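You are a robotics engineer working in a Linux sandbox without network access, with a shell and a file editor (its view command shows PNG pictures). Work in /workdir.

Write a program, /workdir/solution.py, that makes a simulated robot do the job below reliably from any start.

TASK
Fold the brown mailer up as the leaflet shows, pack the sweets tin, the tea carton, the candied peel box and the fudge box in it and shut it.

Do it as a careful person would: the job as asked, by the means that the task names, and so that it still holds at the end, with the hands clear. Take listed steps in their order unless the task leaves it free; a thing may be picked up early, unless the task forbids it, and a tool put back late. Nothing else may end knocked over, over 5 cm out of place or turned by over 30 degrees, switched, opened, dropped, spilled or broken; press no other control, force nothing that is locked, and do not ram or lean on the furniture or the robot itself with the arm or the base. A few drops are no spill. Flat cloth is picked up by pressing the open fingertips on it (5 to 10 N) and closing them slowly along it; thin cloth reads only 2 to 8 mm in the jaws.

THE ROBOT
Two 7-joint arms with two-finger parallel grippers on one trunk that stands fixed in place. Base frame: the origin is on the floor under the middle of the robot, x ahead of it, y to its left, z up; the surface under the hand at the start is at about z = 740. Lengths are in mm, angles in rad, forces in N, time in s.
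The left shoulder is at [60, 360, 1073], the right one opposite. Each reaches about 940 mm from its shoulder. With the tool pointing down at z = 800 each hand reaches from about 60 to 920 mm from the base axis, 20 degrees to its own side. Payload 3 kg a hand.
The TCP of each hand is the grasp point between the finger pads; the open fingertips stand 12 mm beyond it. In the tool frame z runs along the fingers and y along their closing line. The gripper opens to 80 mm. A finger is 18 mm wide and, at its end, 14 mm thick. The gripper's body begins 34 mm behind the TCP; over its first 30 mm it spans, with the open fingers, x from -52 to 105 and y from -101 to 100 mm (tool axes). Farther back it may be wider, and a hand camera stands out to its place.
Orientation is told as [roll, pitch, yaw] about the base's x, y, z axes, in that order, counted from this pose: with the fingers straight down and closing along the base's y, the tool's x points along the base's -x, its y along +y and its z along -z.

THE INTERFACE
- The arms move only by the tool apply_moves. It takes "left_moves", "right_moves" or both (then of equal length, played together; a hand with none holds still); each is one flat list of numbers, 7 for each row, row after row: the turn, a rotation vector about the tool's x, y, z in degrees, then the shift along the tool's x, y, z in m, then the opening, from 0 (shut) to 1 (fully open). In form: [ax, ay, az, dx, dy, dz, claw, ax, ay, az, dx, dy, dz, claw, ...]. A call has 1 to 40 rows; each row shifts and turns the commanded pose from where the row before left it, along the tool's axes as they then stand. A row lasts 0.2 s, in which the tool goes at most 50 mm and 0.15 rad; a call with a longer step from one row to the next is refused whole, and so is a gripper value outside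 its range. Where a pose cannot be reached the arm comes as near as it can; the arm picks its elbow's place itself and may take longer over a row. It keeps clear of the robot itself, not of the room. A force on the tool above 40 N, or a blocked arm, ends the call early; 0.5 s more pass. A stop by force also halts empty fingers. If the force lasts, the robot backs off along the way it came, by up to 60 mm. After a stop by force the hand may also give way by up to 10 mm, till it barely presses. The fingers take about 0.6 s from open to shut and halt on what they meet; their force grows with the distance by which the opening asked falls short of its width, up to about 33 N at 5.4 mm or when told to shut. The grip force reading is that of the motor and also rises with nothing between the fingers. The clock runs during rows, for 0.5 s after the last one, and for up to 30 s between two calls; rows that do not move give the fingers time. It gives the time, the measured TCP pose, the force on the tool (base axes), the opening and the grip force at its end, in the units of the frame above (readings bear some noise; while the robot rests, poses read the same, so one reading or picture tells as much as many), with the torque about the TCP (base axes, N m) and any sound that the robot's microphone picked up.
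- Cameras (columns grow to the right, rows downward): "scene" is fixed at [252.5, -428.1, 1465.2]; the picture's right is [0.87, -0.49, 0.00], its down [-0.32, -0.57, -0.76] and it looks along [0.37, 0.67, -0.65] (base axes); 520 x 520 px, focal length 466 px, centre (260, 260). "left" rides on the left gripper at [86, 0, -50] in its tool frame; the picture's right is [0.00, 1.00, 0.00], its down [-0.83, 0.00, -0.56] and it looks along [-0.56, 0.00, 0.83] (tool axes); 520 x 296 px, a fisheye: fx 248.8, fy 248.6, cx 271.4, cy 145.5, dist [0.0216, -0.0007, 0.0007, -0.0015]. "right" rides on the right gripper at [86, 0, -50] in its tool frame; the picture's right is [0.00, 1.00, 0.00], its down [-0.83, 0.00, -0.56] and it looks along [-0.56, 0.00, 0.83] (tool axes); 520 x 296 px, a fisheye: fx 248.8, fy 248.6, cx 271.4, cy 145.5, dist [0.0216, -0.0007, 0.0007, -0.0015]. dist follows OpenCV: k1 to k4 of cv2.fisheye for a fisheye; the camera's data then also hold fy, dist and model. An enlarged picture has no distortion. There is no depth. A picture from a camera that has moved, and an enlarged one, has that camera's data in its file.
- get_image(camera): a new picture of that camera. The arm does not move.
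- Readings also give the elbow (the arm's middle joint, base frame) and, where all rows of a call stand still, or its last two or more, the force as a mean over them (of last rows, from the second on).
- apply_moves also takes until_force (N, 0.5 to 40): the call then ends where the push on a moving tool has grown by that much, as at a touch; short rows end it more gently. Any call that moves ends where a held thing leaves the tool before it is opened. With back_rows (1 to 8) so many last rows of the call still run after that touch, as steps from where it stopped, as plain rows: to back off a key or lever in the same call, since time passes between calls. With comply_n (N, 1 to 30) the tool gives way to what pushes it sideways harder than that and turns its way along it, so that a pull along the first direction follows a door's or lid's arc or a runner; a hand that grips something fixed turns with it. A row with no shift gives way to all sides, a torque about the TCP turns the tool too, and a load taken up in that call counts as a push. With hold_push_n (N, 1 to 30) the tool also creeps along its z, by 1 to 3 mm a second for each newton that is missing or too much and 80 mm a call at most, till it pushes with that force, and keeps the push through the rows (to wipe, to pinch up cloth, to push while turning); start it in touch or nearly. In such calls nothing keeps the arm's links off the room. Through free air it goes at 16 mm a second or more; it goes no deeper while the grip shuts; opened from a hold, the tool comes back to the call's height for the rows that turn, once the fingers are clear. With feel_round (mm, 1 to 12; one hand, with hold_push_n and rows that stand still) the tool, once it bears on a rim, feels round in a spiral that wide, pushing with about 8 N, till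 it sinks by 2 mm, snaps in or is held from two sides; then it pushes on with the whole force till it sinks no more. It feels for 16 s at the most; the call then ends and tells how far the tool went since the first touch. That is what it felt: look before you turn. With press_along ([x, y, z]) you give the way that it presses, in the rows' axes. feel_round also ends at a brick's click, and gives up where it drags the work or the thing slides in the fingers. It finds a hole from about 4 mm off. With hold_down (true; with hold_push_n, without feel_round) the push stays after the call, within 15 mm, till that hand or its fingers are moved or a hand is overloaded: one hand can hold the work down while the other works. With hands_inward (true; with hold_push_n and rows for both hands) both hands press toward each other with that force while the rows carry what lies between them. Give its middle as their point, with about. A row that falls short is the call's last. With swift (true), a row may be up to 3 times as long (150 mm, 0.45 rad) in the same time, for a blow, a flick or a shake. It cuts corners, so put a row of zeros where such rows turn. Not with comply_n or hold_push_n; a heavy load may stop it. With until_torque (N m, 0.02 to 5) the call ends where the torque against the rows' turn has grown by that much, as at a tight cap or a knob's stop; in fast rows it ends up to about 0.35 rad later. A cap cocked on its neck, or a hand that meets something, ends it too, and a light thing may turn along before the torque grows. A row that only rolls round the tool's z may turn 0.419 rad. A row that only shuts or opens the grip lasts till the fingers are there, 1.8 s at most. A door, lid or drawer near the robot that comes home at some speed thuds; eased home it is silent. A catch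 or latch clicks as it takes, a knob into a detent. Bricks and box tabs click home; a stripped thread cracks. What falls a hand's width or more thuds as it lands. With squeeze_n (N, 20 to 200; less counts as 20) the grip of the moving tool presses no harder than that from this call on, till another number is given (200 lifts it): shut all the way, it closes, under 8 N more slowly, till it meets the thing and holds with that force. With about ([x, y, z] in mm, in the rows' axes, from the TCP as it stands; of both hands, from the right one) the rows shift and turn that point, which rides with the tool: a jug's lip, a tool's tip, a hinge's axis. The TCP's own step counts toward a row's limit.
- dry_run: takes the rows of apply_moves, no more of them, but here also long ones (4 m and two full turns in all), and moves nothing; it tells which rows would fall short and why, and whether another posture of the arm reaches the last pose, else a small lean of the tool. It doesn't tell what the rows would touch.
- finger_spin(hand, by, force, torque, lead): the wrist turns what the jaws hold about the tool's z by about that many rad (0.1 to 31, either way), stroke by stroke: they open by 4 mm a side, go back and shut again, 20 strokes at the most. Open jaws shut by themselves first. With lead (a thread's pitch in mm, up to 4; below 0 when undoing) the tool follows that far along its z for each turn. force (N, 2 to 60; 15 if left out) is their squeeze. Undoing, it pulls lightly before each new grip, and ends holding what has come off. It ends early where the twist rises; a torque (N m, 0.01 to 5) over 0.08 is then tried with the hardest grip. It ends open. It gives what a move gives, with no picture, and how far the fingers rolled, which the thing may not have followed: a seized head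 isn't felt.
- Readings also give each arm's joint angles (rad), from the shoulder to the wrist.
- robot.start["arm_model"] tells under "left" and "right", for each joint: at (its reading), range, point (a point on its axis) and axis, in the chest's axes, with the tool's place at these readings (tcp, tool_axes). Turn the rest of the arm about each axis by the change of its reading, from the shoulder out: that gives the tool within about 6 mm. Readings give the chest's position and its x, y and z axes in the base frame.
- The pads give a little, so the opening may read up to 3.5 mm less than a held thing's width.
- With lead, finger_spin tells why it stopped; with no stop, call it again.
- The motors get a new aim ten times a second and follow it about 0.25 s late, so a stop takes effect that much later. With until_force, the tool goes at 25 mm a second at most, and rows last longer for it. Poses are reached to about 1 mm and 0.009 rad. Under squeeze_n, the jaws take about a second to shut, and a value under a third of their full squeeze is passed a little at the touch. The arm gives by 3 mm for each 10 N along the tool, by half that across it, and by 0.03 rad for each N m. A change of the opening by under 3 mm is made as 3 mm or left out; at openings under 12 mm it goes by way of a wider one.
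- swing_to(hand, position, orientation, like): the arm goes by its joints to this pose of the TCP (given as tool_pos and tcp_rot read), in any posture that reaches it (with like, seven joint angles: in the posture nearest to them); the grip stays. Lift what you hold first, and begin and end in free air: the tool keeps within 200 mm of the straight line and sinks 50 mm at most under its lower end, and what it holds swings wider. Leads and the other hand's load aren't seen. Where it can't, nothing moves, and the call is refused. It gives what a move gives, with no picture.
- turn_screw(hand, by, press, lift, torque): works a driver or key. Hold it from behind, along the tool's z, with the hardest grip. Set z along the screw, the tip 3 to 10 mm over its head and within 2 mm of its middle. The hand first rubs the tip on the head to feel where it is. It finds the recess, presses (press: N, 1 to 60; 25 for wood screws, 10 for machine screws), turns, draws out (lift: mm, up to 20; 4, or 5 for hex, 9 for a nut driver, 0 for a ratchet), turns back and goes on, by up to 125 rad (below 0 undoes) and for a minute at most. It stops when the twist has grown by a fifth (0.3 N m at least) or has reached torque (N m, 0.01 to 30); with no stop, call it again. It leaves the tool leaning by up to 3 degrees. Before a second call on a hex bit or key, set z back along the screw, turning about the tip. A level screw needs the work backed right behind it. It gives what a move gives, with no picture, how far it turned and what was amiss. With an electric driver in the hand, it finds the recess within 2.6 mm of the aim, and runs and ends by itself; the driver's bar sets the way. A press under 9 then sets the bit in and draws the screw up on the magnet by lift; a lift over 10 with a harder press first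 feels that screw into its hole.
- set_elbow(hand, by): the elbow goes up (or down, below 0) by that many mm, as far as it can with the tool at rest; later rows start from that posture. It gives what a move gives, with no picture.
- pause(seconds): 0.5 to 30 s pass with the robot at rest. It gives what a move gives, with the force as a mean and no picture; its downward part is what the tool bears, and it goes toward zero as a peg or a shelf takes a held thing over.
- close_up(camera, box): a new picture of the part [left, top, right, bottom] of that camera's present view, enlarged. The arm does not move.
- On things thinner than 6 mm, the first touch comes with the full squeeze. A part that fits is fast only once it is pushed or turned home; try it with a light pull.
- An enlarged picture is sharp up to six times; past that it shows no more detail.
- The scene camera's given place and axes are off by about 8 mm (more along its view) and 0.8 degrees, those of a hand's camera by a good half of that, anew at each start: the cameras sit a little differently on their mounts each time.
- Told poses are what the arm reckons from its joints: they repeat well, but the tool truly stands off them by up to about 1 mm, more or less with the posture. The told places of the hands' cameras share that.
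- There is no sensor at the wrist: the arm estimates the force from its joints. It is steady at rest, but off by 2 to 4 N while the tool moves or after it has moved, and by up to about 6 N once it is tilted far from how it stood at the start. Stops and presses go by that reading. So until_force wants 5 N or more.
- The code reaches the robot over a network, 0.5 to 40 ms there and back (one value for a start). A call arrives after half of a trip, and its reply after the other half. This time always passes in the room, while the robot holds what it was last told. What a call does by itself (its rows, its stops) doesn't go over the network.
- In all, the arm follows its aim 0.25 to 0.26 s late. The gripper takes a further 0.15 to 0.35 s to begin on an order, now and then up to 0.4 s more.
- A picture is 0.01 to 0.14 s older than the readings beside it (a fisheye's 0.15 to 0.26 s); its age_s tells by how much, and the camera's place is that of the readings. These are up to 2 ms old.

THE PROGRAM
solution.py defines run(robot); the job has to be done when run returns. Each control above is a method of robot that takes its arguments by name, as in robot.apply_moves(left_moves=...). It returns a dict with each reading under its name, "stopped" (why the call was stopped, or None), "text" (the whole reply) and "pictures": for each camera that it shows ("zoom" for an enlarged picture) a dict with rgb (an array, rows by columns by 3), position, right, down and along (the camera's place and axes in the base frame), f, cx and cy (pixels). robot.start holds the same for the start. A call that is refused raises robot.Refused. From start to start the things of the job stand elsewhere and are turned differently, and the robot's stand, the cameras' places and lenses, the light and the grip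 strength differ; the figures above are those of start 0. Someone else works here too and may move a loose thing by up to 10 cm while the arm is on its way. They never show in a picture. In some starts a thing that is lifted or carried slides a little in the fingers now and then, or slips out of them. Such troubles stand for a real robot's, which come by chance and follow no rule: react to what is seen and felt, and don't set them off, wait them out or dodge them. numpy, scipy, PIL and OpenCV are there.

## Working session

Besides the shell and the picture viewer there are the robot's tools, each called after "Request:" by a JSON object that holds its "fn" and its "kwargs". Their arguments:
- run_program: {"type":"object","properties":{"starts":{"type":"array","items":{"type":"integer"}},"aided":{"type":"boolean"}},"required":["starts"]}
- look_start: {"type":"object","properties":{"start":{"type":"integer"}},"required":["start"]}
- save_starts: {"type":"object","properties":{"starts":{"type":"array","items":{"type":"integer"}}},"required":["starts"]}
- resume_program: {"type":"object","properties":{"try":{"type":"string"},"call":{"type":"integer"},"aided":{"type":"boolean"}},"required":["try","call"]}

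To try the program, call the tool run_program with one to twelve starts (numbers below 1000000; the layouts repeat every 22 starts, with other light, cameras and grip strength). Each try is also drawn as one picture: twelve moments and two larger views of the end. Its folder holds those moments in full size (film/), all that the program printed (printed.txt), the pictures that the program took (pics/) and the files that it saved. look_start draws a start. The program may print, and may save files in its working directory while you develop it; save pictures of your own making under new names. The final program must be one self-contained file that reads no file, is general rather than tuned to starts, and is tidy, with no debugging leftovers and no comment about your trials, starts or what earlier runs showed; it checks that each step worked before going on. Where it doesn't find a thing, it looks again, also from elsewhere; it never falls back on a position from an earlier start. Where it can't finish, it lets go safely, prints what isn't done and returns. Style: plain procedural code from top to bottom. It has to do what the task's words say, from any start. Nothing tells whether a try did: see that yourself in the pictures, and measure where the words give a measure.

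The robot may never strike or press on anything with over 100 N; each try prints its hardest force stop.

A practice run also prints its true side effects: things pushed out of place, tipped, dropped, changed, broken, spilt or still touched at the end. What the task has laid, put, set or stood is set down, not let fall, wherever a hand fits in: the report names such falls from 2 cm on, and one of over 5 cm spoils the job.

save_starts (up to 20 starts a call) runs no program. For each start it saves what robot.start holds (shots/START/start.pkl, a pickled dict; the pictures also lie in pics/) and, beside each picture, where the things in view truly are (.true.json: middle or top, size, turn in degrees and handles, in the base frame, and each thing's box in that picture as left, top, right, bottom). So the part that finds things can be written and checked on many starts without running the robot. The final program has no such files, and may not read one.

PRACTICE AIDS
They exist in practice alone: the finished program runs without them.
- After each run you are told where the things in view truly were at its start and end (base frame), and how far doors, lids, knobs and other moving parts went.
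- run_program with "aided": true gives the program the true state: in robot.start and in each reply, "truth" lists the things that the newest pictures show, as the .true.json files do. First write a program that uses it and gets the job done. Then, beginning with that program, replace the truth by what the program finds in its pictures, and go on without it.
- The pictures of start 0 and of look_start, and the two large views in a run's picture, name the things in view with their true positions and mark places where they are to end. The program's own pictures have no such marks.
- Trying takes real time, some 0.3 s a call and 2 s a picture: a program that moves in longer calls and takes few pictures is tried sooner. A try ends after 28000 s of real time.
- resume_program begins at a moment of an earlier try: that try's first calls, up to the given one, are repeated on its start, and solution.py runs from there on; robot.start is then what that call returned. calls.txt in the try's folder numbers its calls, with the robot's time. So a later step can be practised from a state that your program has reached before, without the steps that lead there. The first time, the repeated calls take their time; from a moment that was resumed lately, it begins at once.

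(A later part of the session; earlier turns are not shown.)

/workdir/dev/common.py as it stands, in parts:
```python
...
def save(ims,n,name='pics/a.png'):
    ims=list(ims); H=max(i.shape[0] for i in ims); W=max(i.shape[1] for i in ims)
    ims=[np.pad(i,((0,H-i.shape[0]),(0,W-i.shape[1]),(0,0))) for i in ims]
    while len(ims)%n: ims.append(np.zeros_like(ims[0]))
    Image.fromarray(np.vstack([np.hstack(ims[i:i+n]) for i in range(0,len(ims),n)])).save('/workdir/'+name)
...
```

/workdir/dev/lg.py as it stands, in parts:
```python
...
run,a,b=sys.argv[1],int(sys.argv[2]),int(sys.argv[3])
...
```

```bash
cd /workdir && cat src/h_pack.py src/y_main.py dev/tail0.py dev/lg.py
```

```text
# ---------------------------------------------------------------- packing

def grasp(item, yaw, z=0, gap=0):
    """The hand at one of the goods, or so far above. At yaw 0 and 180 it holds it by its width."""
    return moved(within(place(item)) @ frame(rz(90 + yaw), (0, 0, z)), tips(0, 0, 10, 0, 16, 0, gap))


def clearance(path):
    """A cost for a hand that comes close to other things or to the mailer on its path."""
    return brushing(spot(S.mailer), dense(path, 40, 0.3), cKDTree(surface(S.mailer)))


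def carrying(item):
    """The easiest way to take one of the goods low over the table to the box: its cost, hand, yaw and path."""
    gap, options = GOODS[item['name']][0][1] + 22, []
    for yaw in (0, 180):
        down, up = [grasp(item, yaw, z, gap) for z in (90, 0)], grasp(item, yaw, 36, gap)
        ways = []
        for (x, y), swerve in product(((-190, -15), (190, -15), (0, -170)), (0, 70, 140)):
            entry = tips(x, y, 46, 0, 16, 0, gap)
            middle = between(up, entry, 2)[0]
            way = [up, shifted(middle, *swerve * unit((middle.T[:3, 3] - (0, 60, 0)) * (1, 1, 0))), entry]
            length = sum(np.linalg.norm((a.T - b.T)[:3, 3]) for a, b in zip(way, way[1:]))
            inside = min(seen_from(S.table, carry(place(), pose.T[:3, 3]))[0] for pose in way)
            ways.append((clearance(down + way) + length / 400 + np.interp(inside, (-25, 25), (2.5, 0)), way))
        cost, way = min(ways, key=lambda option: option[0])
        onward = [over_slot(side, 85, gap) for side in (1, -1)]
        options += [(cost + ease(hand, down + way + onward, None, False) + 3 * S.mishaps.count((item['name'], hand)),
                     hand, yaw, way) for hand in HANDS]
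    return min(options, key=lambda option: option[0])


def on_top(item, lean):
    """Shut fingertips on the top of one of the goods, in a frame under its middle."""
    return tips(0, 0, GOODS[item['name']][0][2] + 9 * abs(cs(lean)[1]), 0, lean)


def drawing_path(item, yaw, lean, target):
    start, end = (moved(within(flat(state['x'], state['y'], yaw)), on_top(item, lean)) for state in (item, target))
    return [backed(start, 90), backed(start, 3), shifted(start, z=-2.2), shifted(end, z=-2.2), backed(end, 90)]


def drawing(item):
    """The easiest way to draw one of the goods to where it can be taken: its cost, hand, yaw, lean and target."""
    card, turns = cKDTree(surface(S.mailer)), np.array([(item['x'], item['y'], yaw) for yaw in range(0, 360, 15)])
    presses = []
    for hand, lean in product(HANDS, (12, 30, -12, -28, -44)):
        path = [on_top(item, lean), backed(on_top(item, lean), 90)]
        costs = brushing(turns, path, card) + stretching(turns, hand, path) + abs(lean) / 60
        costs += 3 * S.mishaps.count((item['name'], hand))
        presses += [(cost, hand, yaw, lean) for cost, yaw in zip(costs, turns[:, 2])]
    presses = sorted((cost + ease(hand, drawing_path(item, yaw, lean, item), None, False), hand, yaw, lean)
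                     for cost, hand, yaw, lean in sorted(presses)[:30])
    spots = spot(item) + np.mgrid[-300:301:20, -300:301:20, :1].reshape(3, -1).T
    ways = spot(item) + np.linspace(0.2, 1, 5)[:, None] * (spots - spot(item))[:, None]
    corners = at_spots(ways, SLABS[item['name']].points[::4])
    room = np.minimum(np.minimum(room_gap(corners), card.query(corners)[0]), seen_from(S.table, corners)[..., 0])
    later = np.linalg.norm(spots - spot(item), axis=1) / 200 + (np.maximum(0, 15 - room.min(-1)) ** 2).sum(1) / 100
    later += np.min([brushing(spots, path, card) + np.min([stretching(spots, hand, path) for hand in HANDS], 0)
                     for path in ([tips(0, 0, 10, yaw, 16, 0, 68)] for yaw in (90, -90))], 0)
    best = (np.inf,)
    for first, hand, yaw, lean in presses[:3]:
        turned, path = ways * (1, 1, 0) + (0, 0, yaw), [on_top(item, lean)]
        rough = later + (brushing(turned, path, card) + stretching(turned, hand, path)).max(1)
        for _ in range(5):
            i = np.argmin(rough)
            if rough[i] < best[0] - 1:
                target = put(item, spots[i])
                cost = rough[i] + ease(hand, drawing_path(item, yaw, lean, target), None, False) + carrying(target)[0]
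                best = min(best, (cost, hand, yaw, lean, target), key=lambda option: option[0])
            rough[np.linalg.norm(spots - spots[i], axis=1) < 60] = np.inf
    return best


def without(name, plan):
    """Plans for one of the goods, with only the others as things to keep clear of."""
    item = S.goods.pop(name)
    map_goods()
    result = plan(item)
    S.goods[name] = item
    map_goods()
    return result


def make_way(hand, path):
    """Takes the other hand to its lookout or, if it would be in this one's way there, back near its shoulder."""
    other, swept = OTHER[hand], [arm_now(hand)[0]]
    for _, joints in ranked_postures(hand, path, None, False)[:1]:
        for pose in dense(path):
            (joints,), shape, _ = follow(hand, joints[None], place() @ pose.T)
            swept.append(whole_arm(hand, shape, pose.gap)[0][0])
    tree = cKDTree(np.vstack(swept[1:] or swept))

    def hindrance(pose):
        for cost, joints in ranked_postures(other, [pose], None, False)[:1]:
            middles, radii = whole_arm(other, forward(other, joints[None]), pose.gap)
            return cost + (max(0, (100 + radii - tree.query(middles)[0]).max()) / 12) ** 2
        return np.inf

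    parked = [moved(within(flat(*S.arms[other].point[0, :2], yaw)), tips(0, 320, 320, gap=80)) for yaw in (-90, -125, -55)]
    pose = min(parked, key=hindrance)
    look_from(other, pose if hindrance(lookout(other)) > hindrance(pose) + 3 else lookout(other))


def sight(hand, name, path):
    """Looks at one of the goods from where a path begins. Gives it as it lies now, if that is near where it was."""
    before = S.goods[name]
    make_way(hand, path)
    stage(hand, path)
    wait(0.5)
    if not find_goods([take(hand)], name, 130, 0.4):
        del S.goods[name]
        raise Trouble('it is not where it was')
    item = S.goods[name]
    item['yaw'] = before['yaw'] + wrap(item['yaw'] - before['yaw'], 180)
    if np.linalg.norm((spot(item) - spot(before)) / (20, 20, 12)) > 1:
        raise Trouble('it does not lie as it did')
    return item


def pick_up(hand, down, size):
    if move({hand: [opened(down[0], down[0].gap), backed(down[1], 25)]}, 25, touch=9) or move({hand: down[1:]}, 5, 0.05, 9):
        raise Trouble('a finger has met something')
    if abs(grip(hand) + 1.5 - size) > 4:
        raise Trouble('the fingers have missed it')
    S.holding, S.source = hand, opened(shifted(down[1], z=36), 0)


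def set_down(hand, path):
    """Lowers what the hand holds along a path until it rests, lets go and rises."""
    move({hand: path}, 2, touch=6)
    grip(hand, min(80, S.reply[f'{hand}_opening'] + 6.5))
    S.holding = None
    move({hand: [backed(here(hand), 85)]}, 25)


def draw_nearer(name, hand, yaw, lean, target):
    """Draws one of the goods over the table with a light press on its top."""
    item = sight(hand, name, drawing_path(S.goods[name], yaw, lean, target))
    hover, near, start, end, clear = drawing_path(item, yaw, lean, target)
    if move({hand: [hover, backed(near, 22)]}, 25, touch=9) or move({hand: [near]}, 4, touch=9):
        raise Trouble('a finger has met something')
    move({hand: [start]}, 0.7)
    S.goods[name] = target
    move({hand: [end]}, 10)
    move({hand: [clear]}, 25)


def held_offset(hand, name, view):
    """How far along its length what the hand holds sits off the middle of the fingers."""
    level = measured(hand) @ np.linalg.inv(tips(0, 0, 10, 0, 16).T)
    state = dict(name=name, x=level[0, 3], y=level[1, 3], z=level[2, 3] - TABLE, yaw=heading(level) + 90)
    found, share = fit([view], state, dict(x=10, y=10, z=2), (25, 14, 8, 4, 2))
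    return (place(found)[:3, 3] - level[:3, 3]) @ level[:3, 1] if share > 0.4 else 0


def put_in(name, hand, yaw, way):
    """Takes one of the goods to the box and sets it down in the half that is less full."""
    width = GOODS[name][0][1]
    side = min(S.piles, key=S.piles.get)
    down = [grasp(S.goods[name], yaw, z, width + 22) for z in (90, 0)]
    item = sight(hand, name, down + way + [over_slot(side, 85, width)])
    pick_up(hand, [grasp(item, yaw, z, width + 22) for z in (90, 0)], width)
    move({hand: [grasp(item, yaw, 36), *(opened(pose, 0) for pose in way[1:])]}, 35)
    entry = way[-1].T[:3, 3] * (1, 1, 0)
    for _ in range(3):
        wait(0.5)
        views, known = [take(camera) for camera in HANDS], S.mailer
        if locate(views, [known]) < 0.35:
            S.mailer = known
        offset = held_offset(hand, name, views[HANDS.index(hand)])
        if abs(S.reply[f'{hand}_opening'] + 1.5 - width) > 4 or abs(offset) > 22:
            raise Trouble('it has slipped in the fingers')
        high, near, low = (shifted(over_slot(side, z), y=-offset) for z in (85, S.piles[side] + 13, S.piles[side] + 1))
        outside = tips(*entry[:2] * 0.8, 92, 0, 16)
        move({hand: [outside, high]}, 35)
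        if not move({hand: [near]}, 5, touch=7) or here(hand).T[2, 3] < 66:
            set_down(hand, [low])
            S.piles[side] += 20
            S.packed.append(name)
            del S.goods[name]
            return move({hand: [opened(outside, S.gap[hand])]}, 35)
        move({hand: [high, outside, opened(way[-1], 0)]}, 30)
    raise Trouble('it does not go into the box')


def in_box(name, views):
    """Tells whether the pictures show the colour of one of the goods inside the box."""
    inside = table_grid(place(), (-64, 65), (-36, 45), 4, 30)
    return max(from_above([view], [likeness(view, name) > 0.6], inside)[0].mean() for view in views) > 0.06


def look_for(name):
    """Looks for one of the goods in the box and all over the table, from more places until it is found."""
    views = look_at_mailer()
    locate(views, [S.mailer])
    if in_box(name, views):
        S.piles[min(S.piles, key=S.piles.get)] += 20
        return S.packed.append(name)
    for x, y in ((-330, 0), (330, 0), (-330, 230), (330, 230), (0, -150)):
        hand = 'right' if x > 0 else 'left'
        look_from(hand, tips(x, y - 130, 300, 0, -15, gap=80))
        wait(0.5)
        views.append(take(hand))
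        if find_goods(views, name):
            return


def pack_one(left):
    """Packs the one of these goods that is easiest to take, or first brings one nearer."""
    plans = {name: without(name, carrying) for name in left}
    action = put_in
    if min(plan[0] for plan in plans.values()) > 4:
        nearer = {name: without(name, drawing) for name in left}
        if min(plan[0] for plan in nearer.values()) + 1 < min(plan[0] for plan in plans.values()):
            plans, action = nearer, draw_nearer
    name = min(left, key=lambda name: plans[name][0])
    try:
        action(name, *plans[name][1:])
    except Trouble as trouble:
        print(f'While packing the {name}: {trouble}.')
        S.mishaps.append((name, plans[name][1]))
        if S.holding:
            S.goods.pop(name, None)
        back_off()


def pack():
    for _ in range(20):
        left = [name for name in GOODS if name not in S.packed]
        lost = [name for name in left if name not in S.goods]
        if not left:
            return
        if lost:
            look_for(lost[0])
        else:
            pack_one(left)
    raise Trouble('not all of the goods are packed')

# ---------------------------------------------------------------- the job

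def fold(number):
    """Does one of the leaflet's steps, and again if the pictures show that it did not take."""
    step = STEPS[number]
    for attempt in range(4):
        if number == 0 and S.mailer.get('front wall', 0) < 25:
            bring_to_edge()
        elif number:
            make_room(number)
        if not step.creases:
            return pack()
        try:
            play(easiest_way(step, S.mailer)[1])
        except Trouble as trouble:
            print(f'While {step.name}: {trouble}.')
            back_off()
        latched = step.strokes is not side_wall_strokes or S.clicks > 1 or attempt > 1
        inspect(outcomes(step), step.creases)
        if latched and all(S.mailer[crease] >= least for crease, (least, _, _) in step.creases.items()):
            return
    raise Trouble(f'{step.name} did not work')


def begin(robot):
    S.robot, S.reply, S.clicks, S.objected, S.cast, S.layers = robot, robot.start, 0, False, {}, {}
    S.mounts = {camera: np.zeros(6) for camera in CAMERAS}
    S.aim = {hand: measured(hand) for hand in HANDS}
    S.gap = {hand: S.reply[f'{hand}_opening'] for hand in HANDS}
    S.working, S.holding, S.packed, S.mishaps, S.piles = 'left', None, [], [], {1: 3, -1: 3}
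    load_arms(robot.start)


def run(robot):
    begin(robot)
    done = 0
    try:
        uncover(survey())
        for done in range(len(STEPS)):
            fold(done)
        print('The mailer is folded, packed and shut.')
    except (Trouble, robot.Refused) as trouble:
        back_off()
        print(f'Stopped, as {trouble}. Not done: {", ".join(step.name for step in STEPS[done:])}.')


# ---- development only
import pickle, time, traceback
np.set_printoptions(precision=1, suppress=True, linewidth=200)
class Spy:
    def __init__(s, robot):
        s.r = robot; s.start = robot.start; s.Refused = robot.Refused; s.truth = {}; s.fresh = {}; s.n = 0; s.shots = []; s.states = {}; s.note(robot.start)
    def note(s, r):
        for t in r.get('truth', []): s.truth[t['name']] = t
    def __getattr__(s, name):
        def call(**kw):
            s.n += 1
            try: r = getattr(s.r, name)(**kw)
            except s.Refused as e: s.n -= 1; print('REFUSED', name, str(e)[:120]); raise
            s.note(r)
            if r.get('stopped') and 'as was asked' not in r['stopped']: print('   STOP', s.n, name, r['stopped'][:90])
            if name in ('get_image', 'close_up'):
                for t in r.get('truth') or []: s.fresh[t['name']] = t
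                s.shots.append(dict(n=s.n, camera=kw['camera'], picture=list(r['pictures'].values())[0], truth=r.get('truth'), reply={k: v for k, v in S.reply.items() if k not in ('pictures', 'text', 'truth')}, gap=dict(S.gap), mailer=dict(getattr(S, 'mailer', {})), tag=getattr(S, 'tag', ''), mounts=dict(S.mounts), goods=dict(getattr(S, 'goods', {}))))
            else: s.fresh = {}
            open('log.txt', 'a').write(f'{s.n} {name} ' + repr({k: v for k, v in r.items() if k not in ('pictures', 'truth', 'text')}) + '\n')
            return r
        return call
def short(st):
    return f"({st['x']:.1f},{st['y']:.1f},{st['yaw']:.1f}) " + ' '.join(f"{''.join(w[0] for w in k.split())}={v:.0f}" for k, v in st.items() if k in PANELS and abs(v) > 2.5)
def off_truth():
    T = S.robot.fresh
    if 'brown mailer' not in T: return ''
    t = T['brown mailer']; d = seen_from(flat(*t['centre'][:2], t['yaw']), place()[:3, 3])
    out = f" | off {d[0]:.1f},{d[1]:.1f},{wrap(S.mailer['yaw'] - t['yaw']):.1f}" + (f" tilt {t['tilt']}" if t['tilt'] else '')
    for k, v in T.items():
        c = k[13:].replace('lid wing', 'wing').replace('tuck flap', 'tuck')
        if 'now' in v and c in PANELS and abs(v['now'] - S.mailer.get(c, 0)) > 7: out += f" {''.join(w[0] for w in c.split())}!{v['now']:.0f}"
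    return out
_move, _locate, _fold, _run, _survey = move, locate, fold, run, survey
def move(paths, step=40, spin=0.14, touch=None):
    r = _move(paths, step, spin, touch)
    for h in paths:
        f = np.linalg.norm(S.reply[f'{h}_force'])
        if f > 27: print(f'   force {h} {f:.0f} at call {S.robot.n}')
    return r
def locate(views, guesses, creases=()):
    q = _locate(views, guesses, creases)
    full = f"[{S.robot.n} t={S.reply['clock']:.0f}] q{q:.2f} {short(S.mailer)} c{S.clicks} {off_truth()}"
    open('looks.txt', 'a').write(f'{len(views)} ' + full + '\n')
    if len(views) > 2: print(f"[{S.robot.n}] q{q:.2f}", *(f'{S.mailer[c]:.0f}' for c in creases), spot(S.mailer).round() if not creases else '', f'c{S.clicks}' if S.clicks else '', off_truth())
    return q
def survey():
    V = _survey(); print(f"[{S.robot.n}] survey", short(S.mailer), off_truth(), {k[:3]: tuple(spot(v).round().astype(int).tolist()) for k, v in S.goods.items()}); return V
def fold(number):
    S.tag = STEPS[number].name; print(f'--{number}@{S.robot.n}', end=' ')
    S.robot.states[S.robot.n] = pickle.dumps((number, {k: v for k, v in vars(S).items() if k not in ('robot', 'reply', 'source')}))
    _fold(number)
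def run(robot):
    spy = Spy(robot); t0 = time.time()
    try: globals().get('main', _run)(spy)
    except Exception: print([l.strip() for l in traceback.format_exc().splitlines() if '^' not in l and '~' not in l][-5:])
    pickle.dump(dict(start=robot.start, shots=spy.shots, truth=spy.truth, states=spy.states), open('shots.pkl', 'wb'))
    print('real', round(time.time() - t0), 'cpu', round(time.process_time()), 'clock', S.reply['clock'])
import sys,numpy as np
from numpy import array
np.set_printoptions(precision=0,suppress=True,linewidth=200)
run,a,b=sys.argv[1],int(sys.argv[2]),int(sys.argv[3])
for l in open(f'/workdir/runs/{run}/log.txt'):
    n,name,r=l.split(' ',2)
    if a<=int(n)<=b and name not in('get_image','close_up'):
        r=eval(r,{'array':array,'np':np})
        print(n,name[:5],r['clock'],' | '.join(f"{h[0]} {r[h+'_tool_pos'][0]:.1f} {r[h+'_tool_pos'][1]:.1f} {r[h+'_tool_pos'][2]-740:.1f} F{array(r[h+'_force'])} o{r[h+'_opening']:.1f}" for h in('left','right')),(r['stopped'] or '')[:30],r.get('heard') or '')
```

```bash
cd /workdir && ls runs | tail -12; ls runs/092_start0 runs/092_start0/film; ls runs/092_start0/pics | tail -70 | tr '\n' ' '; python3 dev/lg.py 092_start0 380 412; cat runs/092_start0/printed.txt
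```

```text
090_start16
090_start19
091_start0
091_start13
091_start3
091_start6
092_start0
092_start13
092_start16
092_start8
093_start0
094_start0
runs/092_start0:
calls.txt
film
film.png
log.txt
looks.txt
pics
printed.txt
shots.pkl
solution.py

runs/092_start0/film:
00_0s.png
01_41s.png
02_74s.png
03_100s.png
04_144s.png
05_210s.png
06_295s.png
07_410s.png
08_566s.png
09_664s.png
10_778s.png
11_882s.png
437_left.json 437_left.png 438_right.json 438_right.png 452_left.json 452_left.png 453_right.json 453_right.png 454_zoom.json 454_zoom.png 458_left.json 458_left.png 459_right.json 459_right.png 470_left.json 470_left.png 471_right.json 471_right.png 472_zoom.json 472_zoom.png 476_left.json 476_left.png 477_right.json 477_right.png 493_left.json 493_left.png 494_right.json 494_right.png 495_zoom.json 495_zoom.png 499_left.json 499_left.png 500_right.json 500_right.png 508_left.json 508_left.png 509_right.json 509_right.png 510_zoom.json 510_zoom.png 514_left.json 514_left.png 515_right.json 515_right.png 530_left.json 530_left.png 531_right.json 531_right.png 532_zoom.json 532_zoom.png 537_left.json 537_left.png 538_right.json 538_right.png 546_left.json 546_left.png 547_right.json 547_right.png 548_zoom.json 548_zoom.png 552_left.json 552_left.png 553_right.json 553_right.png 563_left.json 563_left.png 564_right.json 564_right.png 565_zoom.json 565_zoom.png 380 swing 639.5 l 545.0 353.3 240.5 F[-3. -0.  3.] o80.0 | r 402.6 -74.2 240.8 F[5. 0. 1.] o39.7  
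381 apply 640.8 l 545.0 353.3 240.5 F[-3. -0.  3.] o80.0 | r 402.7 -74.1 240.8 F[4. 0. 1.] o79.5  
382 pause 641.8 l 545.1 353.3 240.5 F[-3. -0.  3.] o80.0 | r 402.6 -74.1 240.8 F[4. 0. 1.] o79.5  
386 swing 645.9 l 559.6 105.8 283.1 F[ 0. -1.  0.] o80.0 | r 402.6 -74.4 240.8 F[ 3. -1. -2.] o79.5  
387 apply 647.4 l 559.6 105.9 283.2 F[ 0. -1.  1.] o37.4 | r 402.6 -74.2 240.8 F[ 3. -1. -2.] o79.5  
388 pause 648.4 l 559.6 105.9 283.2 F[ 0. -1.  1.] o37.4 | r 402.6 -74.2 240.8 F[ 3. -1. -2.] o79.5  
391 apply 649.5 l 560.5 105.0 233.3 F[-0. -0.  0.] o37.4 | r 402.5 -74.2 240.9 F[ 4. -0. -1.] o79.5  
392 apply 653.8 l 508.8 126.0 137.9 F[-0.  0.  2.] o38.6 | r 402.6 -74.2 240.8 F[ 3. -0. -1.] o79.5  
393 swing 655.9 l 508.7 125.8 138.1 F[-1. -1.  3.] o38.6 | r 579.2 -47.5 159.7 F[ 2. -0. -1.] o79.5  
394 apply 657.6 l 508.7 125.8 138.0 F[-0. -1.  2.] o38.6 | r 579.4 -47.7 159.5 F[ 2.  0. -1.] o0.0  
395 apply 659.2 l 508.8 126.6 138.3 F[-1. -1.  4.] o38.6 | r 592.7 0.1 79.7 F[ 6. -0.  4.] o0.0 stopped in row 5 (right hand): 
396 apply 660.5 l 508.9 126.9 138.5 F[-1. -0.  3.] o38.6 | r 604.5 -31.2 127.0 F[ 3. -1. -2.] o0.0  
397 apply 661.8 l 497.2 131.2 197.3 F[-1. -1.  2.] o38.6 | r 604.5 -31.2 127.0 F[ 4. -1. -1.] o0.0  
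398 swing 664.2 l 497.2 130.9 197.0 F[-2. -1.  2.] o38.6 | r 405.4 -74.6 240.9 F[ 3.  0. -0.] o0.0  
399 apply 665.7 l 497.3 131.1 197.0 F[-1. -1.  1.] o38.6 | r 405.0 -74.3 240.7 F[ 4.  1. -1.] o80.0  
400 swing 667.7 l 548.0 352.9 240.8 F[-3. -1.  2.] o38.6 | r 405.1 -74.2 240.7 F[ 4. -0. -0.] o80.0  
401 apply 669.0 l 547.6 352.7 240.6 F[-2. -0.  1.] o79.8 | r 405.0 -74.4 240.7 F[ 5.  0. -1.] o80.0  
402 pause 670.0 l 547.7 352.7 240.6 F[-2. -0.  2.] o79.8 | r 405.0 -74.4 240.7 F[ 4.  0. -1.] o80.0  
406 swing 688.5 l 547.8 352.9 240.6 F[-1. -1.  2.] o79.8 | r 493.3 82.0 201.6 F[ 2. -0. -2.] o80.0  
407 apply 690.2 l 547.1 352.7 240.8 F[-3.  0.  2.] o79.8 | r 492.8 81.1 121.9 F[ 6. -1. -0.] o40.0  
408 pause 691.2 l 547.3 352.7 240.6 F[-2. -0.  2.] o79.8 | r 492.8 81.1 121.8 F[ 6. -0. -0.] o39.7  
411 apply 697.1 l 547.5 352.8 240.5 F[-3. -0.  1.] o79.8 | r 485.1 61.9 177.7 F[ 4.  0. -2.] o40.0  
412 apply 698.4 l 556.1 377.7 294.3 F[-2.  0.  2.] o79.8 | r 485.1 62.1 177.7 F[ 4.  0. -1.] o40.0  
[11] survey (473.6,85.3,-110.4)   | off -1.1,-0.8,-0.4 {'swe': (401, 426, 32), 'tea': (515, 421, 137), 'can': (772, 338, 97), 'fud': (624, 376, 45)}
--0@11 [32] q0.81 [406.  97. -90.]   | off -0.7,-0.7,0.3
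[57] q0.76 85    | off -1.1,-0.5,-0.3
--1@57 [79] q0.76 18    | off -0.4,-2.6,0.5 tilt 18
--2@79 [102] q0.78 79    | off -0.6,-0.6,0.1
--3@102 [118] q0.80 [ 523.  118. -112.]   | off -0.3,-1.2,0.3
[143] q0.78 77 82    | off -0.3,-0.7,0.1
--4@143 [168] q0.76 77 83    | off -0.7,-1.1,0.5
--5@168 [205] q0.69 90  c2  | off -2.6,-1.5,-0.1
--6@205 [236] q0.70 90  c2  | off -1.6,-0.7,0.1
--7@236 While packing the fudge box: it does not lie as it did.
--8@316 [342] q0.64 98    | off -1.4,-1.2,0.5
--9@342 [367] q0.64 91    | off -1.3,-0.3,0.2
--10@367 [385] q0.65 53    | off -1.3,-0.7,0.1
--11@385    STOP 395 apply_moves stopped in row 5 (right hand): the force on the tool passed its limit at 40 N (the reading
While shutting the lid: stopped in row 5 (right hand): the force on the tool passed its limit at 40 N (the readings are from after the stop).
[405] q0.61 38    | off -1.5,-0.9,0.6 t!52
While moving the mailer: the mailer has been moved.
   STOP 414 swing_to stopped (left hand): the arm was blocked; the commanded pose is now the measured one
While going to look: stopped (left hand): the arm was blocked.
   STOP 418 apply_moves stopped in row 5 (left hand): the arm was blocked; the commanded pose is now the measured 
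While going to look: stopped in row 5 (left hand): the arm was blocked.
[422] q0.60 [ 591.  101. -105.]   | off -0.7,-1.2,-0.5 t!52
   STOP 433 apply_moves stopped in row 5 (right hand): the force on the tool passed its limit at 45 N (the reading
While shutting the lid: stopped in row 5 (right hand): the force on the tool passed its limit at 45 N (the readings are from after the stop).
[444] q0.60 39    | off -0.4,-0.7,-0.5 t!52
While moving the mailer: the mailer has been moved.
[458] q0.66 [ 679.   89. -109.]   | off 1.7,-0.7,-0.7 t!52
   STOP 468 apply_moves stopped in row 5 (right hand): the force on the tool passed its limit at 45 N (the reading
While shutting the lid: stopped in row 5 (right hand): the force on the tool passed its limit at 45 N (the readings are from after the stop).
[480] q0.58 39    | off 0.3,-1.0,-0.1 t!52
While moving the mailer: the mailer has been moved.
   STOP 490 swing_to stopped (left hand): the arm was blocked; the commanded pose is now the measured one
While going to look: stopped (left hand): the arm was blocked.
   STOP 491 swing_to stopped (left hand): the arm was blocked; the commanded pose is now the measured one
While going to look: stopped (left hand): the arm was blocked.
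[495] q0.61 [ 768.   76. -110.]   | off 1.3,-3.0,-0.2 t!52
While shutting the lid: the left hand has no clear way to its next place.
   STOP 504 swing_to stopped (left hand): the arm was blocked; the commanded pose is now the measured one
While going to look: stopped (left hand): the arm was blocked.
   STOP 507 swing_to stopped (left hand): the force on the tool passed its limit at 40 N (the readings are from
While going to look: stopped (left hand): the force on the tool passed its limit at 40 N (the readings are from after the stop).
[511] q0.58 37    | off 0.1,-2.2,-1.5 t!52
Stopped, as shutting the lid did not work. Not done: shutting the lid.
real 1953 cpu 156 clock 881.5
```

View /workdir/runs/092_start0/film/09_664s.png

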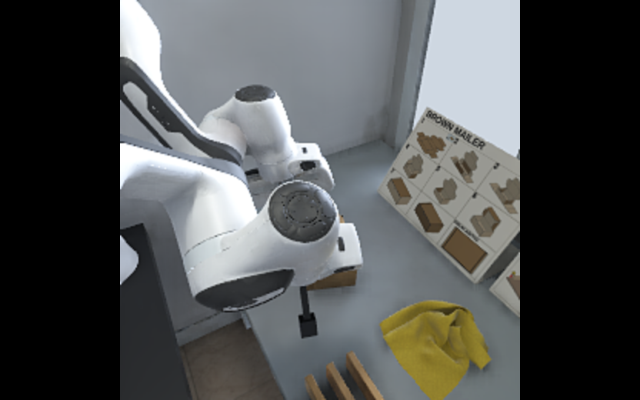

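```bash
cd /workdir && grep -E "^(393|394|395|396) " runs/092_start0/log.txt; sed -n 390,400p runs/092_start0/calls.txt; cat dev/p10.py; cat dev/s_probe.py
```

```text
393 swing_to {'stopped': None, 'clock': 655.9, 'left_tool_pos': [508.7, 125.8, 878.1], 'left_tcp_rot': [0.208, -0.003, -1.951], 'left_force': [-0.6, -0.7, 2.7], 'left_ft_torque': [0.07, -0.05, -0.05], 'left_opening': 38.6, 'left_gripper_force': 0.1, 'left_joint angles': [0.447, 0.168, 0.028, 2.515, -0.084, 0.251, -1.4], 'left_elbow': [179.9, 300.2, 1371.1], 'right_tool_pos': [579.2, -47.5, 899.7], 'right_tcp_rot': [-0.002, -0.614, 1.976], 'right_force': [2.0, -0.4, -0.7], 'right_ft_torque': [0.04, 0.07, -0.01], 'right_opening': 79.5, 'right_gripper_force': 0.0, 'right_joint angles': [-0.021, 0.473, 0.466, 1.998, 0.583, 0.808, -2.004], 'right_elbow': [270.0, -327.0, 1321.1], 'chest position': [-0.3, -0.0, 1073.0], 'chest axes': [[1.0, 0.0, 0.0002], [0.0, 1.0, 0.0], [-0.0002, 0.0, 1.0]]}
394 apply_moves {'stopped': None, 'clock': 657.6, 'left_tool_pos': [508.7, 125.8, 878.0], 'left_tcp_rot': [0.208, -0.003, -1.951], 'left_force': [-0.5, -1.3, 2.5], 'left_mean force': [-0.55, -1.23, 2.49], 'left_ft_torque': [0.07, -0.03, -0.06], 'left_opening': 38.6, 'left_gripper_force': 0.1, 'left_joint angles': [0.447, 0.168, 0.028, 2.517, -0.082, 0.251, -1.4], 'left_elbow': [179.9, 300.2, 1371.1], 'right_tool_pos': [579.4, -47.7, 899.5], 'right_tcp_rot': [-0.002, -0.614, 1.974], 'right_force': [2.0, 0.3, -1.1], 'right_mean force': [1.83, 0.35, -1.04], 'right_ft_torque': [0.0, 0.18, -0.05], 'right_opening': 0.0, 'right_gripper_force': 17.0, 'right_joint angles': [-0.021, 0.473, 0.466, 1.998, 0.583, 0.806, -2.004], 'right_elbow': [270.0, -327.0, 1321.1], "right joints allow a turn about the tool's z of": [4.189, -2.618], 'chest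 position': [-0.2, -0.0, 1073.0], 'chest axes': [[1.0, 0.0, 0.0], [0.0, 1.0, 0.0], [0.0, 0.0, 1.0]]}
395 apply_moves {'stopped': 'stopped in row 5 (right hand): the force on the tool passed its limit at 40 N (the readings are from after the stop); the commanded pose is now the measured one', 'clock': 659.2, 'left_tool_pos': [508.8, 126.6, 878.3], 'left_tcp_rot': [0.208, -0.003, -1.951], 'left_force': [-0.7, -1.3, 3.5], 'left_ft_torque': [0.03, -0.1, -0.17], 'left_opening': 38.6, 'left_gripper_force': 0.1, 'left_joint angles': [0.445, 0.168, 0.028, 2.517, -0.082, 0.251, -1.403], 'left_elbow': [179.9, 300.2, 1371.1], 'right_tool_pos': [592.7, 0.1, 819.7], 'right_tcp_rot': [-0.005, -0.613, 1.979], 'right_force': [5.6, -0.4, 4.5], 'right_ft_torque': [0.17, 0.26, -0.07], 'right_opening': 0.0, 'right_gripper_force': 0.0, 'right_joint angles': [0.079, 0.717, 0.449, 1.854, 0.532, 0.675, -1.983], 'right_elbow': [319.9, -304.1, 1262.1], "right joints allow a turn about the tool's z of": [4.363, -2.618], 'chest position': [-0.3, 0.1, 1073.0], 'chest axes': [[1.0, 0.0001, 0.0001], [-0.0001, 1.0, -0.0001], [-0.0001, 0.0001, 1.0]], 'stops so far': '1, the hardest at 40 N', 'stopped in row 5 (right hand)': 'the force on the tool passed its limit at 40 N (the readings are from after the stop); the commanded pose is now the measured one'}
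396 apply_moves {'stopped': None, 'clock': 660.5, 'left_tool_pos': [508.9, 126.9, 878.5], 'left_tcp_rot': [0.208, -0.003, -1.951], 'left_force': [-0.8, -0.1, 3.2], 'left_ft_torque': [0.04, -0.18, -0.15], 'left_opening': 38.6, 'left_gripper_force': 0.1, 'left_joint angles': [0.445, 0.166, 0.028, 2.517, -0.08, 0.253, -1.403], 'left_elbow': [179.9, 300.2, 1371.1], 'right_tool_pos': [604.5, -31.2, 867.0], 'right_tcp_rot': [-0.005, -0.613, 1.979], 'right_force': [2.8, -0.8, -2.5], 'right_ft_torque': [0.13, 0.25, -0.31], 'right_opening': 0.0, 'right_gripper_force': 0.1, 'right_joint angles': [0.012, 0.611, 0.452, 1.881, 0.527, 0.775, -1.979], 'right_elbow': [301.0, -321.1, 1289.0], "right joints allow a turn about the tool's z of": [4.189, -2.618], 'chest position': [-0.2, -0.0, 1073.0], 'chest axes': [[1.0, 0.0, 0.0], [0.0, 1.0, 0.0], [0.0, 0.0, 1.0]], 'stops so far': '1, the hardest at 40 N'}
390 648.4 s get_image
391 649.5 s apply_moves
392 653.8 s apply_moves
393 655.9 s swing_to
394 657.6 s apply_moves
395 659.2 s apply_moves
396 660.5 s apply_moves
397 661.8 s apply_moves
398 664.2 s swing_to
399 665.7 s apply_moves
400 667.7 s swing_to
import sys; a=sys.argv[1:]; sys.argv=sys.argv[:1]
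exec(open('/workdir/dev/p8.py').read().split('if args:')[0])
run=a[0]; d=load_run(run); reset(d['start'])
for n,name,r in calls(run):
    if str(n) in a[1:]:
        state_at(d,n); S.mailer=[s['mailer'] for s in d['shots'] if s['n']<n][-1]
        S.reply=r; S.gap={h:r[h+'_opening'] for h in HANDS}
        (p,ra),(b,rb)=arm_now('left'),arm_now('right'); dd=np.linalg.norm(p[:,None]-b,axis=2)-ra[:,None]-rb; i,j=np.unravel_index(dd.argmin(),dd.shape)
        print(n,'arms',round(dd.min()),i,j,seen_from(place(),p[i]).round(),seen_from(place(),b[j]).round(),[k for k in r if 'lean' in k])
        card=cKDTree(surface(S.mailer,5))
        for h in HANDS:
            mm,rr=arm_now(h); out=[]
            for L in ('wall','tall','low','goods','card','table'):
                g=(card.query(mm)[0] if L=='card' else mm[:,2]-TABLE if L=='table' else room_gap(mm,(L,)))-rr; out.append(f'{L} {g.min():.0f}#{g.argmin()}')
            print('   ',h,seen_from(place(),measured(h)[:3,3]).round(),*out,np.round(r[h+'_joint angles'],2).tolist())

def main(robot):
    begin(robot)
    survey(); S.layers.pop('low')
    S.mailer = put(S.mailer, (522.8, 120.4, -111.9))
    st = lid_strokes('left', S.mailer)
    lp = st[2].paths['left'][-1]; top, low = st[3].paths['right'][0], st[4].paths['right'][0]
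    def to(hand, pose, like):
        T = place() @ pose.T
        S.reply = robot.swing_to(hand=hand, position=T[:3, 3].tolist(), like=like, orientation=Rotation.from_matrix(T[:3, :3] @ DOWN).as_euler('xyz').tolist())
        S.aim[hand] = T; grip(hand, pose.gap)
    look_from('right', lookout('right'))
    to('left', lp, [0.445, 0.168, 0.028, 2.517, -0.082, 0.251, -1.403])
    to('right', top, [-0.021, 0.473, 0.466, 1.998, 0.583, 0.806, -2.004])
    for step, touch in ((5, 8), (30, None)):
        try: hit = move({'right': [low]}, step, touch=touch)
        except Trouble as t: hit = t
        print(step, hit, *(S.reply[k] for k in ('right_tool_pos', 'right_force', 'right_ft_torque', 'left_tool_pos', 'left_force')))
        take('scene', np.array([(450, -100, 740), (650, 200, 950)])); take('left'); take('right')
        move({'right': [top]}, 30)
```

```bash
cd /workdir && ls runs/092_start0/pics | grep -E "^(38|39|40)" | grep png | tr '\n' ' '; python3 dev/lg.py 092_start0 423 436; python3 dev/lg.py 092_start0 459 470; python3 - <<'E'
from PIL import Image
import glob
fs=sorted(f for f in glob.glob('/workdir/runs/092_start0/pics/*.png') if 383<=int(f.split('/')[-1][:3])<=406)
print(fs)
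ims=[Image.open(f) for f in fs]
W=Image.new('RGB',(1560,1200))
for i,im in enumerate(ims[:9]):
    im=im.copy(); im.thumbnail((520,400)); W.paste(im,((i%3)*520,(i//3)*400))
W.save('/workdir/pics/a.png')
E
```

```text
386_left.png 387_right.png 388_zoom.png 392_left.png 393_right.png 423 swing 715.1 l 506.6 124.4 387.0 F[-0. -1.  3.] o79.8 | r 458.7 -43.1 241.0 F[ 3. -0.  2.] o80.0  
424 apply 717.4 l 506.6 123.9 227.2 F[-1. -1.  3.] o37.7 | r 458.6 -42.9 241.1 F[ 3.  2. -1.] o80.0  
425 pause 718.4 l 506.6 124.4 226.7 F[-1. -1.  3.] o37.7 | r 458.7 -42.9 241.0 F[ 4.  1. -2.] o80.0  
428 apply 719.5 l 536.5 115.9 187.5 F[-2. -2.  2.] o37.7 | r 458.6 -43.0 241.2 F[ 4.  0. -0.] o80.0  
429 apply 723.0 l 576.3 105.2 137.5 F[-1. -2.  4.] o38.6 | r 458.6 -42.9 241.0 F[ 4.  0. -1.] o80.0  
430 apply 724.5 l 576.3 105.3 137.9 F[-0. -1.  3.] o38.6 | r 458.3 -42.9 400.7 F[ 5. -0. -2.] o80.0  
431 swing 726.8 l 576.4 105.1 137.9 F[-0. -2.  3.] o38.6 | r 666.0 -59.7 159.7 F[ 3.  1. -2.] o80.0  
432 apply 728.5 l 576.3 105.1 137.9 F[-0. -2.  3.] o38.6 | r 666.0 -59.9 160.1 F[5. 0. 0.] o0.0  
433 apply 730.1 l 576.3 105.5 137.6 F[ 0. -2.  2.] o38.6 | r 674.0 -9.0 82.2 F[5. 0. 4.] o6.1 stopped in row 5 (right hand): 
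434 apply 732.2 l 576.4 105.1 137.7 F[ 0. -2.  3.] o38.6 | r 674.7 -9.3 82.9 F[ 2. -2. -1.] o22.0  
435 apply 733.5 l 576.4 105.2 137.7 F[-0. -2.  3.] o38.6 | r 689.4 -39.4 128.8 F[ 4. -1. -3.] o22.0  
436 apply 734.8 l 564.0 109.0 196.0 F[-1.  0.  2.] o38.6 | r 689.3 -39.1 128.4 F[ 5. -1. -0.] o22.0  
459 swing 782.0 l 596.1 116.9 226.4 F[ 1. -1.  3.] o79.8 | r 455.5 -168.0 240.6 F[ 4. -0. -1.] o79.8  
460 apply 783.3 l 596.1 116.9 226.4 F[ 1. -3.  4.] o37.1 | r 455.6 -167.8 240.6 F[ 3. -1. -1.] o79.8  
461 pause 784.3 l 596.1 116.9 226.5 F[ 1. -3.  4.] o37.1 | r 455.6 -167.8 240.6 F[ 3. -1. -1.] o79.8  
464 apply 785.4 l 625.2 106.8 188.0 F[-1. -2.  3.] o37.1 | r 455.3 -167.7 240.7 F[ 4. -0.  0.] o79.8  
465 apply 788.9 l 664.6 93.7 138.0 F[-2. -2.  3.] o38.6 | r 455.4 -167.8 240.7 F[ 2. -2. -0.] o79.8  
466 swing 792.9 l 664.7 93.8 138.3 F[-3. -1.  2.] o38.6 | r 744.2 -75.5 399.9 F[ 6. -2.  2.] o79.8  
467 apply 795.8 l 664.7 93.8 138.2 F[-2. -0.  2.] o38.6 | r 744.6 -75.8 159.4 F[5. 1. 0.] o0.0  
468 apply 797.4 l 664.8 93.9 137.9 F[-2. -1.  2.] o38.9 | r 756.7 -22.6 81.6 F[2. 1. 4.] o1.2 stopped in row 5 (right hand): 
469 apply 799.6 l 664.9 93.7 138.0 F[-2. -1.  2.] o38.9 | r 758.2 -23.1 82.6 F[ 3. -1.  1.] o17.1  
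470 apply 800.9 l 664.8 93.7 138.2 F[-3. -0.  3.] o38.6 | r 769.8 -54.0 127.3 F[ 3.  0. -2.] o17.1  
['/workdir/runs/092_start0/pics/386_left.png', '/workdir/runs/092_start0/pics/387_right.png', '/workdir/runs/092_start0/pics/388_zoom.png', '/workdir/runs/092_start0/pics/392_left.png', '/workdir/runs/092_start0/pics/393_right.png']
```

View /workdir/pics/a.png

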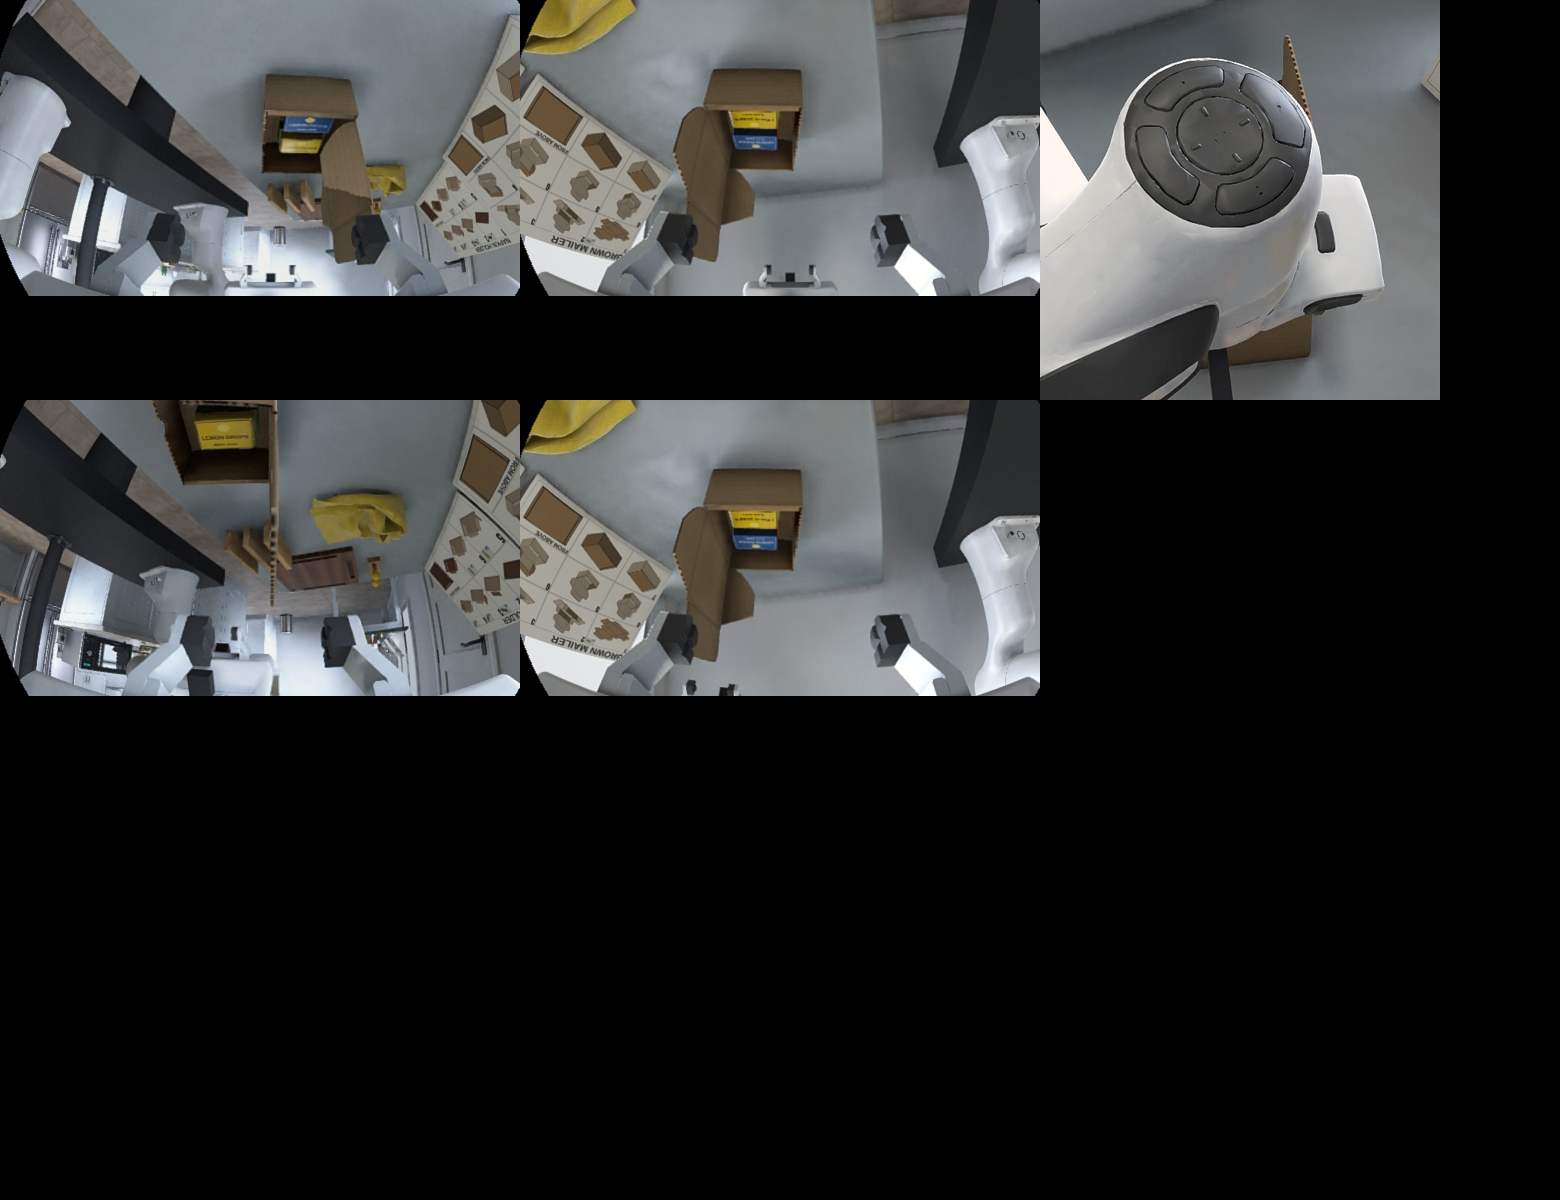

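```bash
cd /workdir && tail -14 runs/092_start0/looks.txt; echo; tail -4 runs/092_start8/looks.txt; tail -4 runs/092_start13/looks.txt; for r in runs/08*_start* ; do [ -f $r/looks.txt ] && grep -l " l=" $r/looks.txt; done
```

```text
2 [390 t=648] q0.63 (523.1,119.1,-112.5) fw=89 lfe=90 rfe=90 bw=90 lbe=90 rbe=90 low=90 lwt=80 liw=100 row=90 rwt=80 riw=100 lw=99 rw=91 t=48 c0  | off -0.1,0.1,-0.5
3 [405 t=670] q0.61 (566.8,107.7,-111.4) fw=89 lfe=90 rfe=90 bw=90 lbe=90 rbe=90 l=38 low=90 lwt=80 liw=100 row=90 rwt=80 riw=100 lw=98 rw=92 t=91 c0  | off -1.5,-0.9,0.6 t!52
2 [410 t=691] q0.52 (590.4,101.9,-104.9) fw=89 lfe=90 rfe=90 bw=90 lbe=90 rbe=90 l=41 low=90 lwt=80 liw=100 row=90 rwt=80 riw=100 lw=98 rw=90 t=94 c0  | off -1.5,-2.0,0.1 t!56 l!65
3 [422 t=712] q0.60 (591.0,101.0,-105.5) fw=89 lfe=90 rfe=90 bw=90 lbe=90 rbe=90 l=39 low=90 lwt=80 liw=100 row=90 rwt=80 riw=100 lw=98 rw=91 t=92 c0  | off -0.7,-1.2,-0.5 t!52
2 [427 t=718] q0.51 (591.8,100.2,-105.8) fw=89 lfe=90 rfe=90 bw=90 lbe=90 rbe=90 l=38 low=90 lwt=80 liw=100 row=90 rwt=80 riw=100 lw=99 rw=91 t=91 c0  | off -0.2,-0.2,-0.8 t!52
3 [444 t=744] q0.60 (655.4,99.5,-103.5) fw=89 lfe=90 rfe=90 bw=90 lbe=90 rbe=90 l=39 low=90 lwt=80 liw=100 row=90 rwt=80 riw=100 lw=98 rw=91 t=91 c0  | off -0.4,-0.7,-0.5 t!52
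2 [449 t=765] q0.42 (679.4,90.2,-107.9) fw=89 lfe=90 rfe=90 bw=90 lbe=90 rbe=90 l=45 low=90 lwt=80 liw=100 row=90 rwt=80 riw=100 lw=96 rw=91 t=90 c0  | off 0.0,-0.7,0.1 t!56 l!65
3 [458 t=778] q0.66 (678.9,88.6,-108.7) fw=89 lfe=90 rfe=90 bw=90 lbe=90 rbe=90 l=38 low=90 lwt=80 liw=100 row=90 rwt=80 riw=100 lw=96 rw=92 t=91 c0  | off 1.7,-0.7,-0.7 t!52
2 [463 t=784] q0.61 (680.0,88.8,-108.5) fw=89 lfe=90 rfe=90 bw=90 lbe=90 rbe=90 l=38 low=90 lwt=80 liw=100 row=90 rwt=80 riw=100 lw=96 rw=92 t=91 c0  | off 1.1,0.4,-0.5 t!52
3 [480 t=814] q0.58 (746.0,87.0,-106.1) fw=89 lfe=90 rfe=90 bw=90 lbe=90 rbe=90 l=39 low=90 lwt=80 liw=100 row=90 rwt=80 riw=100 lw=96 rw=92 t=91 c0  | off 0.3,-1.0,-0.1 t!52
2 [485 t=836] q0.41 (769.6,77.1,-109.6) fw=89 lfe=90 rfe=90 bw=90 lbe=90 rbe=90 l=41 low=90 lwt=80 liw=100 row=90 rwt=80 riw=100 lw=98 rw=92 t=92 c0  | off -0.6,-1.7,0.4 t!57 l!65
3 [495 t=854] q0.61 (767.7,75.8,-110.2) fw=89 lfe=90 rfe=90 bw=90 lbe=90 rbe=90 l=38 low=90 lwt=80 liw=100 row=90 rwt=80 riw=100 lw=95 rw=93 t=91 c0  | off 1.3,-3.0,-0.2 t!52
2 [500 t=860] q0.49 (771.0,77.1,-110.7) fw=89 lfe=90 rfe=90 bw=90 lbe=90 rbe=90 l=38 low=90 lwt=80 liw=100 row=90 rwt=80 riw=100 lw=95 rw=95 t=92 c0  | off -1.1,-0.3,-0.7 t!52
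3 [511 t=879] q0.58 (810.8,67.3,-100.5) fw=89 lfe=90 rfe=90 bw=90 lbe=90 rbe=90 l=37 low=90 lwt=80 liw=100 row=90 rwt=80 riw=100 lw=96 rw=93 t=90 c0  | off 0.1,-2.2,-1.5 t!52

2 [380 t=645] q0.65 (531.7,73.3,-93.7) fw=90 lfe=90 rfe=81 bw=87 lbe=90 rbe=81 l=3 low=90 lwt=80 liw=100 row=93 rwt=52 riw=56 lw=95 rw=97 c0  | off -0.3,0.7,0.3 rwt!80
3 [393 t=668] q0.66 (552.5,74.1,-94.1) fw=87 lfe=90 rfe=81 bw=92 lbe=90 rbe=80 low=90 lwt=80 liw=100 row=90 rwt=52 riw=56 lw=91 rw=98 t=43 c0  | off -3.1,0.3,-0.1 rwt!80 rfe!90
2 [398 t=674] q0.78 (552.3,72.2,-94.3) fw=89 lfe=90 rfe=81 bw=91 lbe=90 rbe=81 l=3 low=90 lwt=80 liw=100 row=89 rwt=52 riw=56 lw=94 rw=96 t=43 c0  | off -1.2,0.2,-0.3 rwt!80 rfe!90
3 [415 t=703] q0.73 (549.8,74.4,-94.1) fw=88 lfe=90 rfe=81 bw=91 lbe=90 rbe=80 l=84 low=90 lwt=80 liw=100 row=90 rwt=52 riw=56 lw=91 rw=98 t=92 c0  | off -2.5,0.7,-0.1 rwt!80 rfe!90
2 [510 t=893] q0.56 (474.1,93.1,-81.2) fw=89 lfe=90 rfe=90 bw=90 lbe=90 rbe=90 low=90 lwt=80 liw=100 row=90 rwt=80 riw=100 lw=91 rw=96 c0  | off 1.9,-0.2,-0.2
3 [523 t=917] q0.67 (488.2,96.6,-81.1) fw=89 lfe=90 rfe=90 bw=90 lbe=90 rbe=90 l=3 low=90 lwt=80 liw=100 row=90 rwt=80 riw=100 lw=90 rw=95 t=43 c0  | off 0.2,-0.8,-0.1
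2 [528 t=924] q0.62 (489.3,95.7,-81.9) fw=89 lfe=90 rfe=90 bw=90 lbe=90 rbe=90 l=3 low=90 lwt=80 liw=100 row=90 rwt=80 riw=100 lw=92 rw=95 t=43 c0  | off 1.4,0.1,-0.9
3 [546 t=956] q0.65 (481.7,94.4,-81.5) fw=89 lfe=90 rfe=90 bw=90 lbe=90 rbe=90 l=86 low=90 lwt=80 liw=100 row=90 rwt=80 riw=100 lw=90 rw=95 t=91 c0  | off -0.6,-1.3,0.5
runs/088_start12/looks.txt
runs/088_start13/looks.txt
runs/088_start7/looks.txt
```

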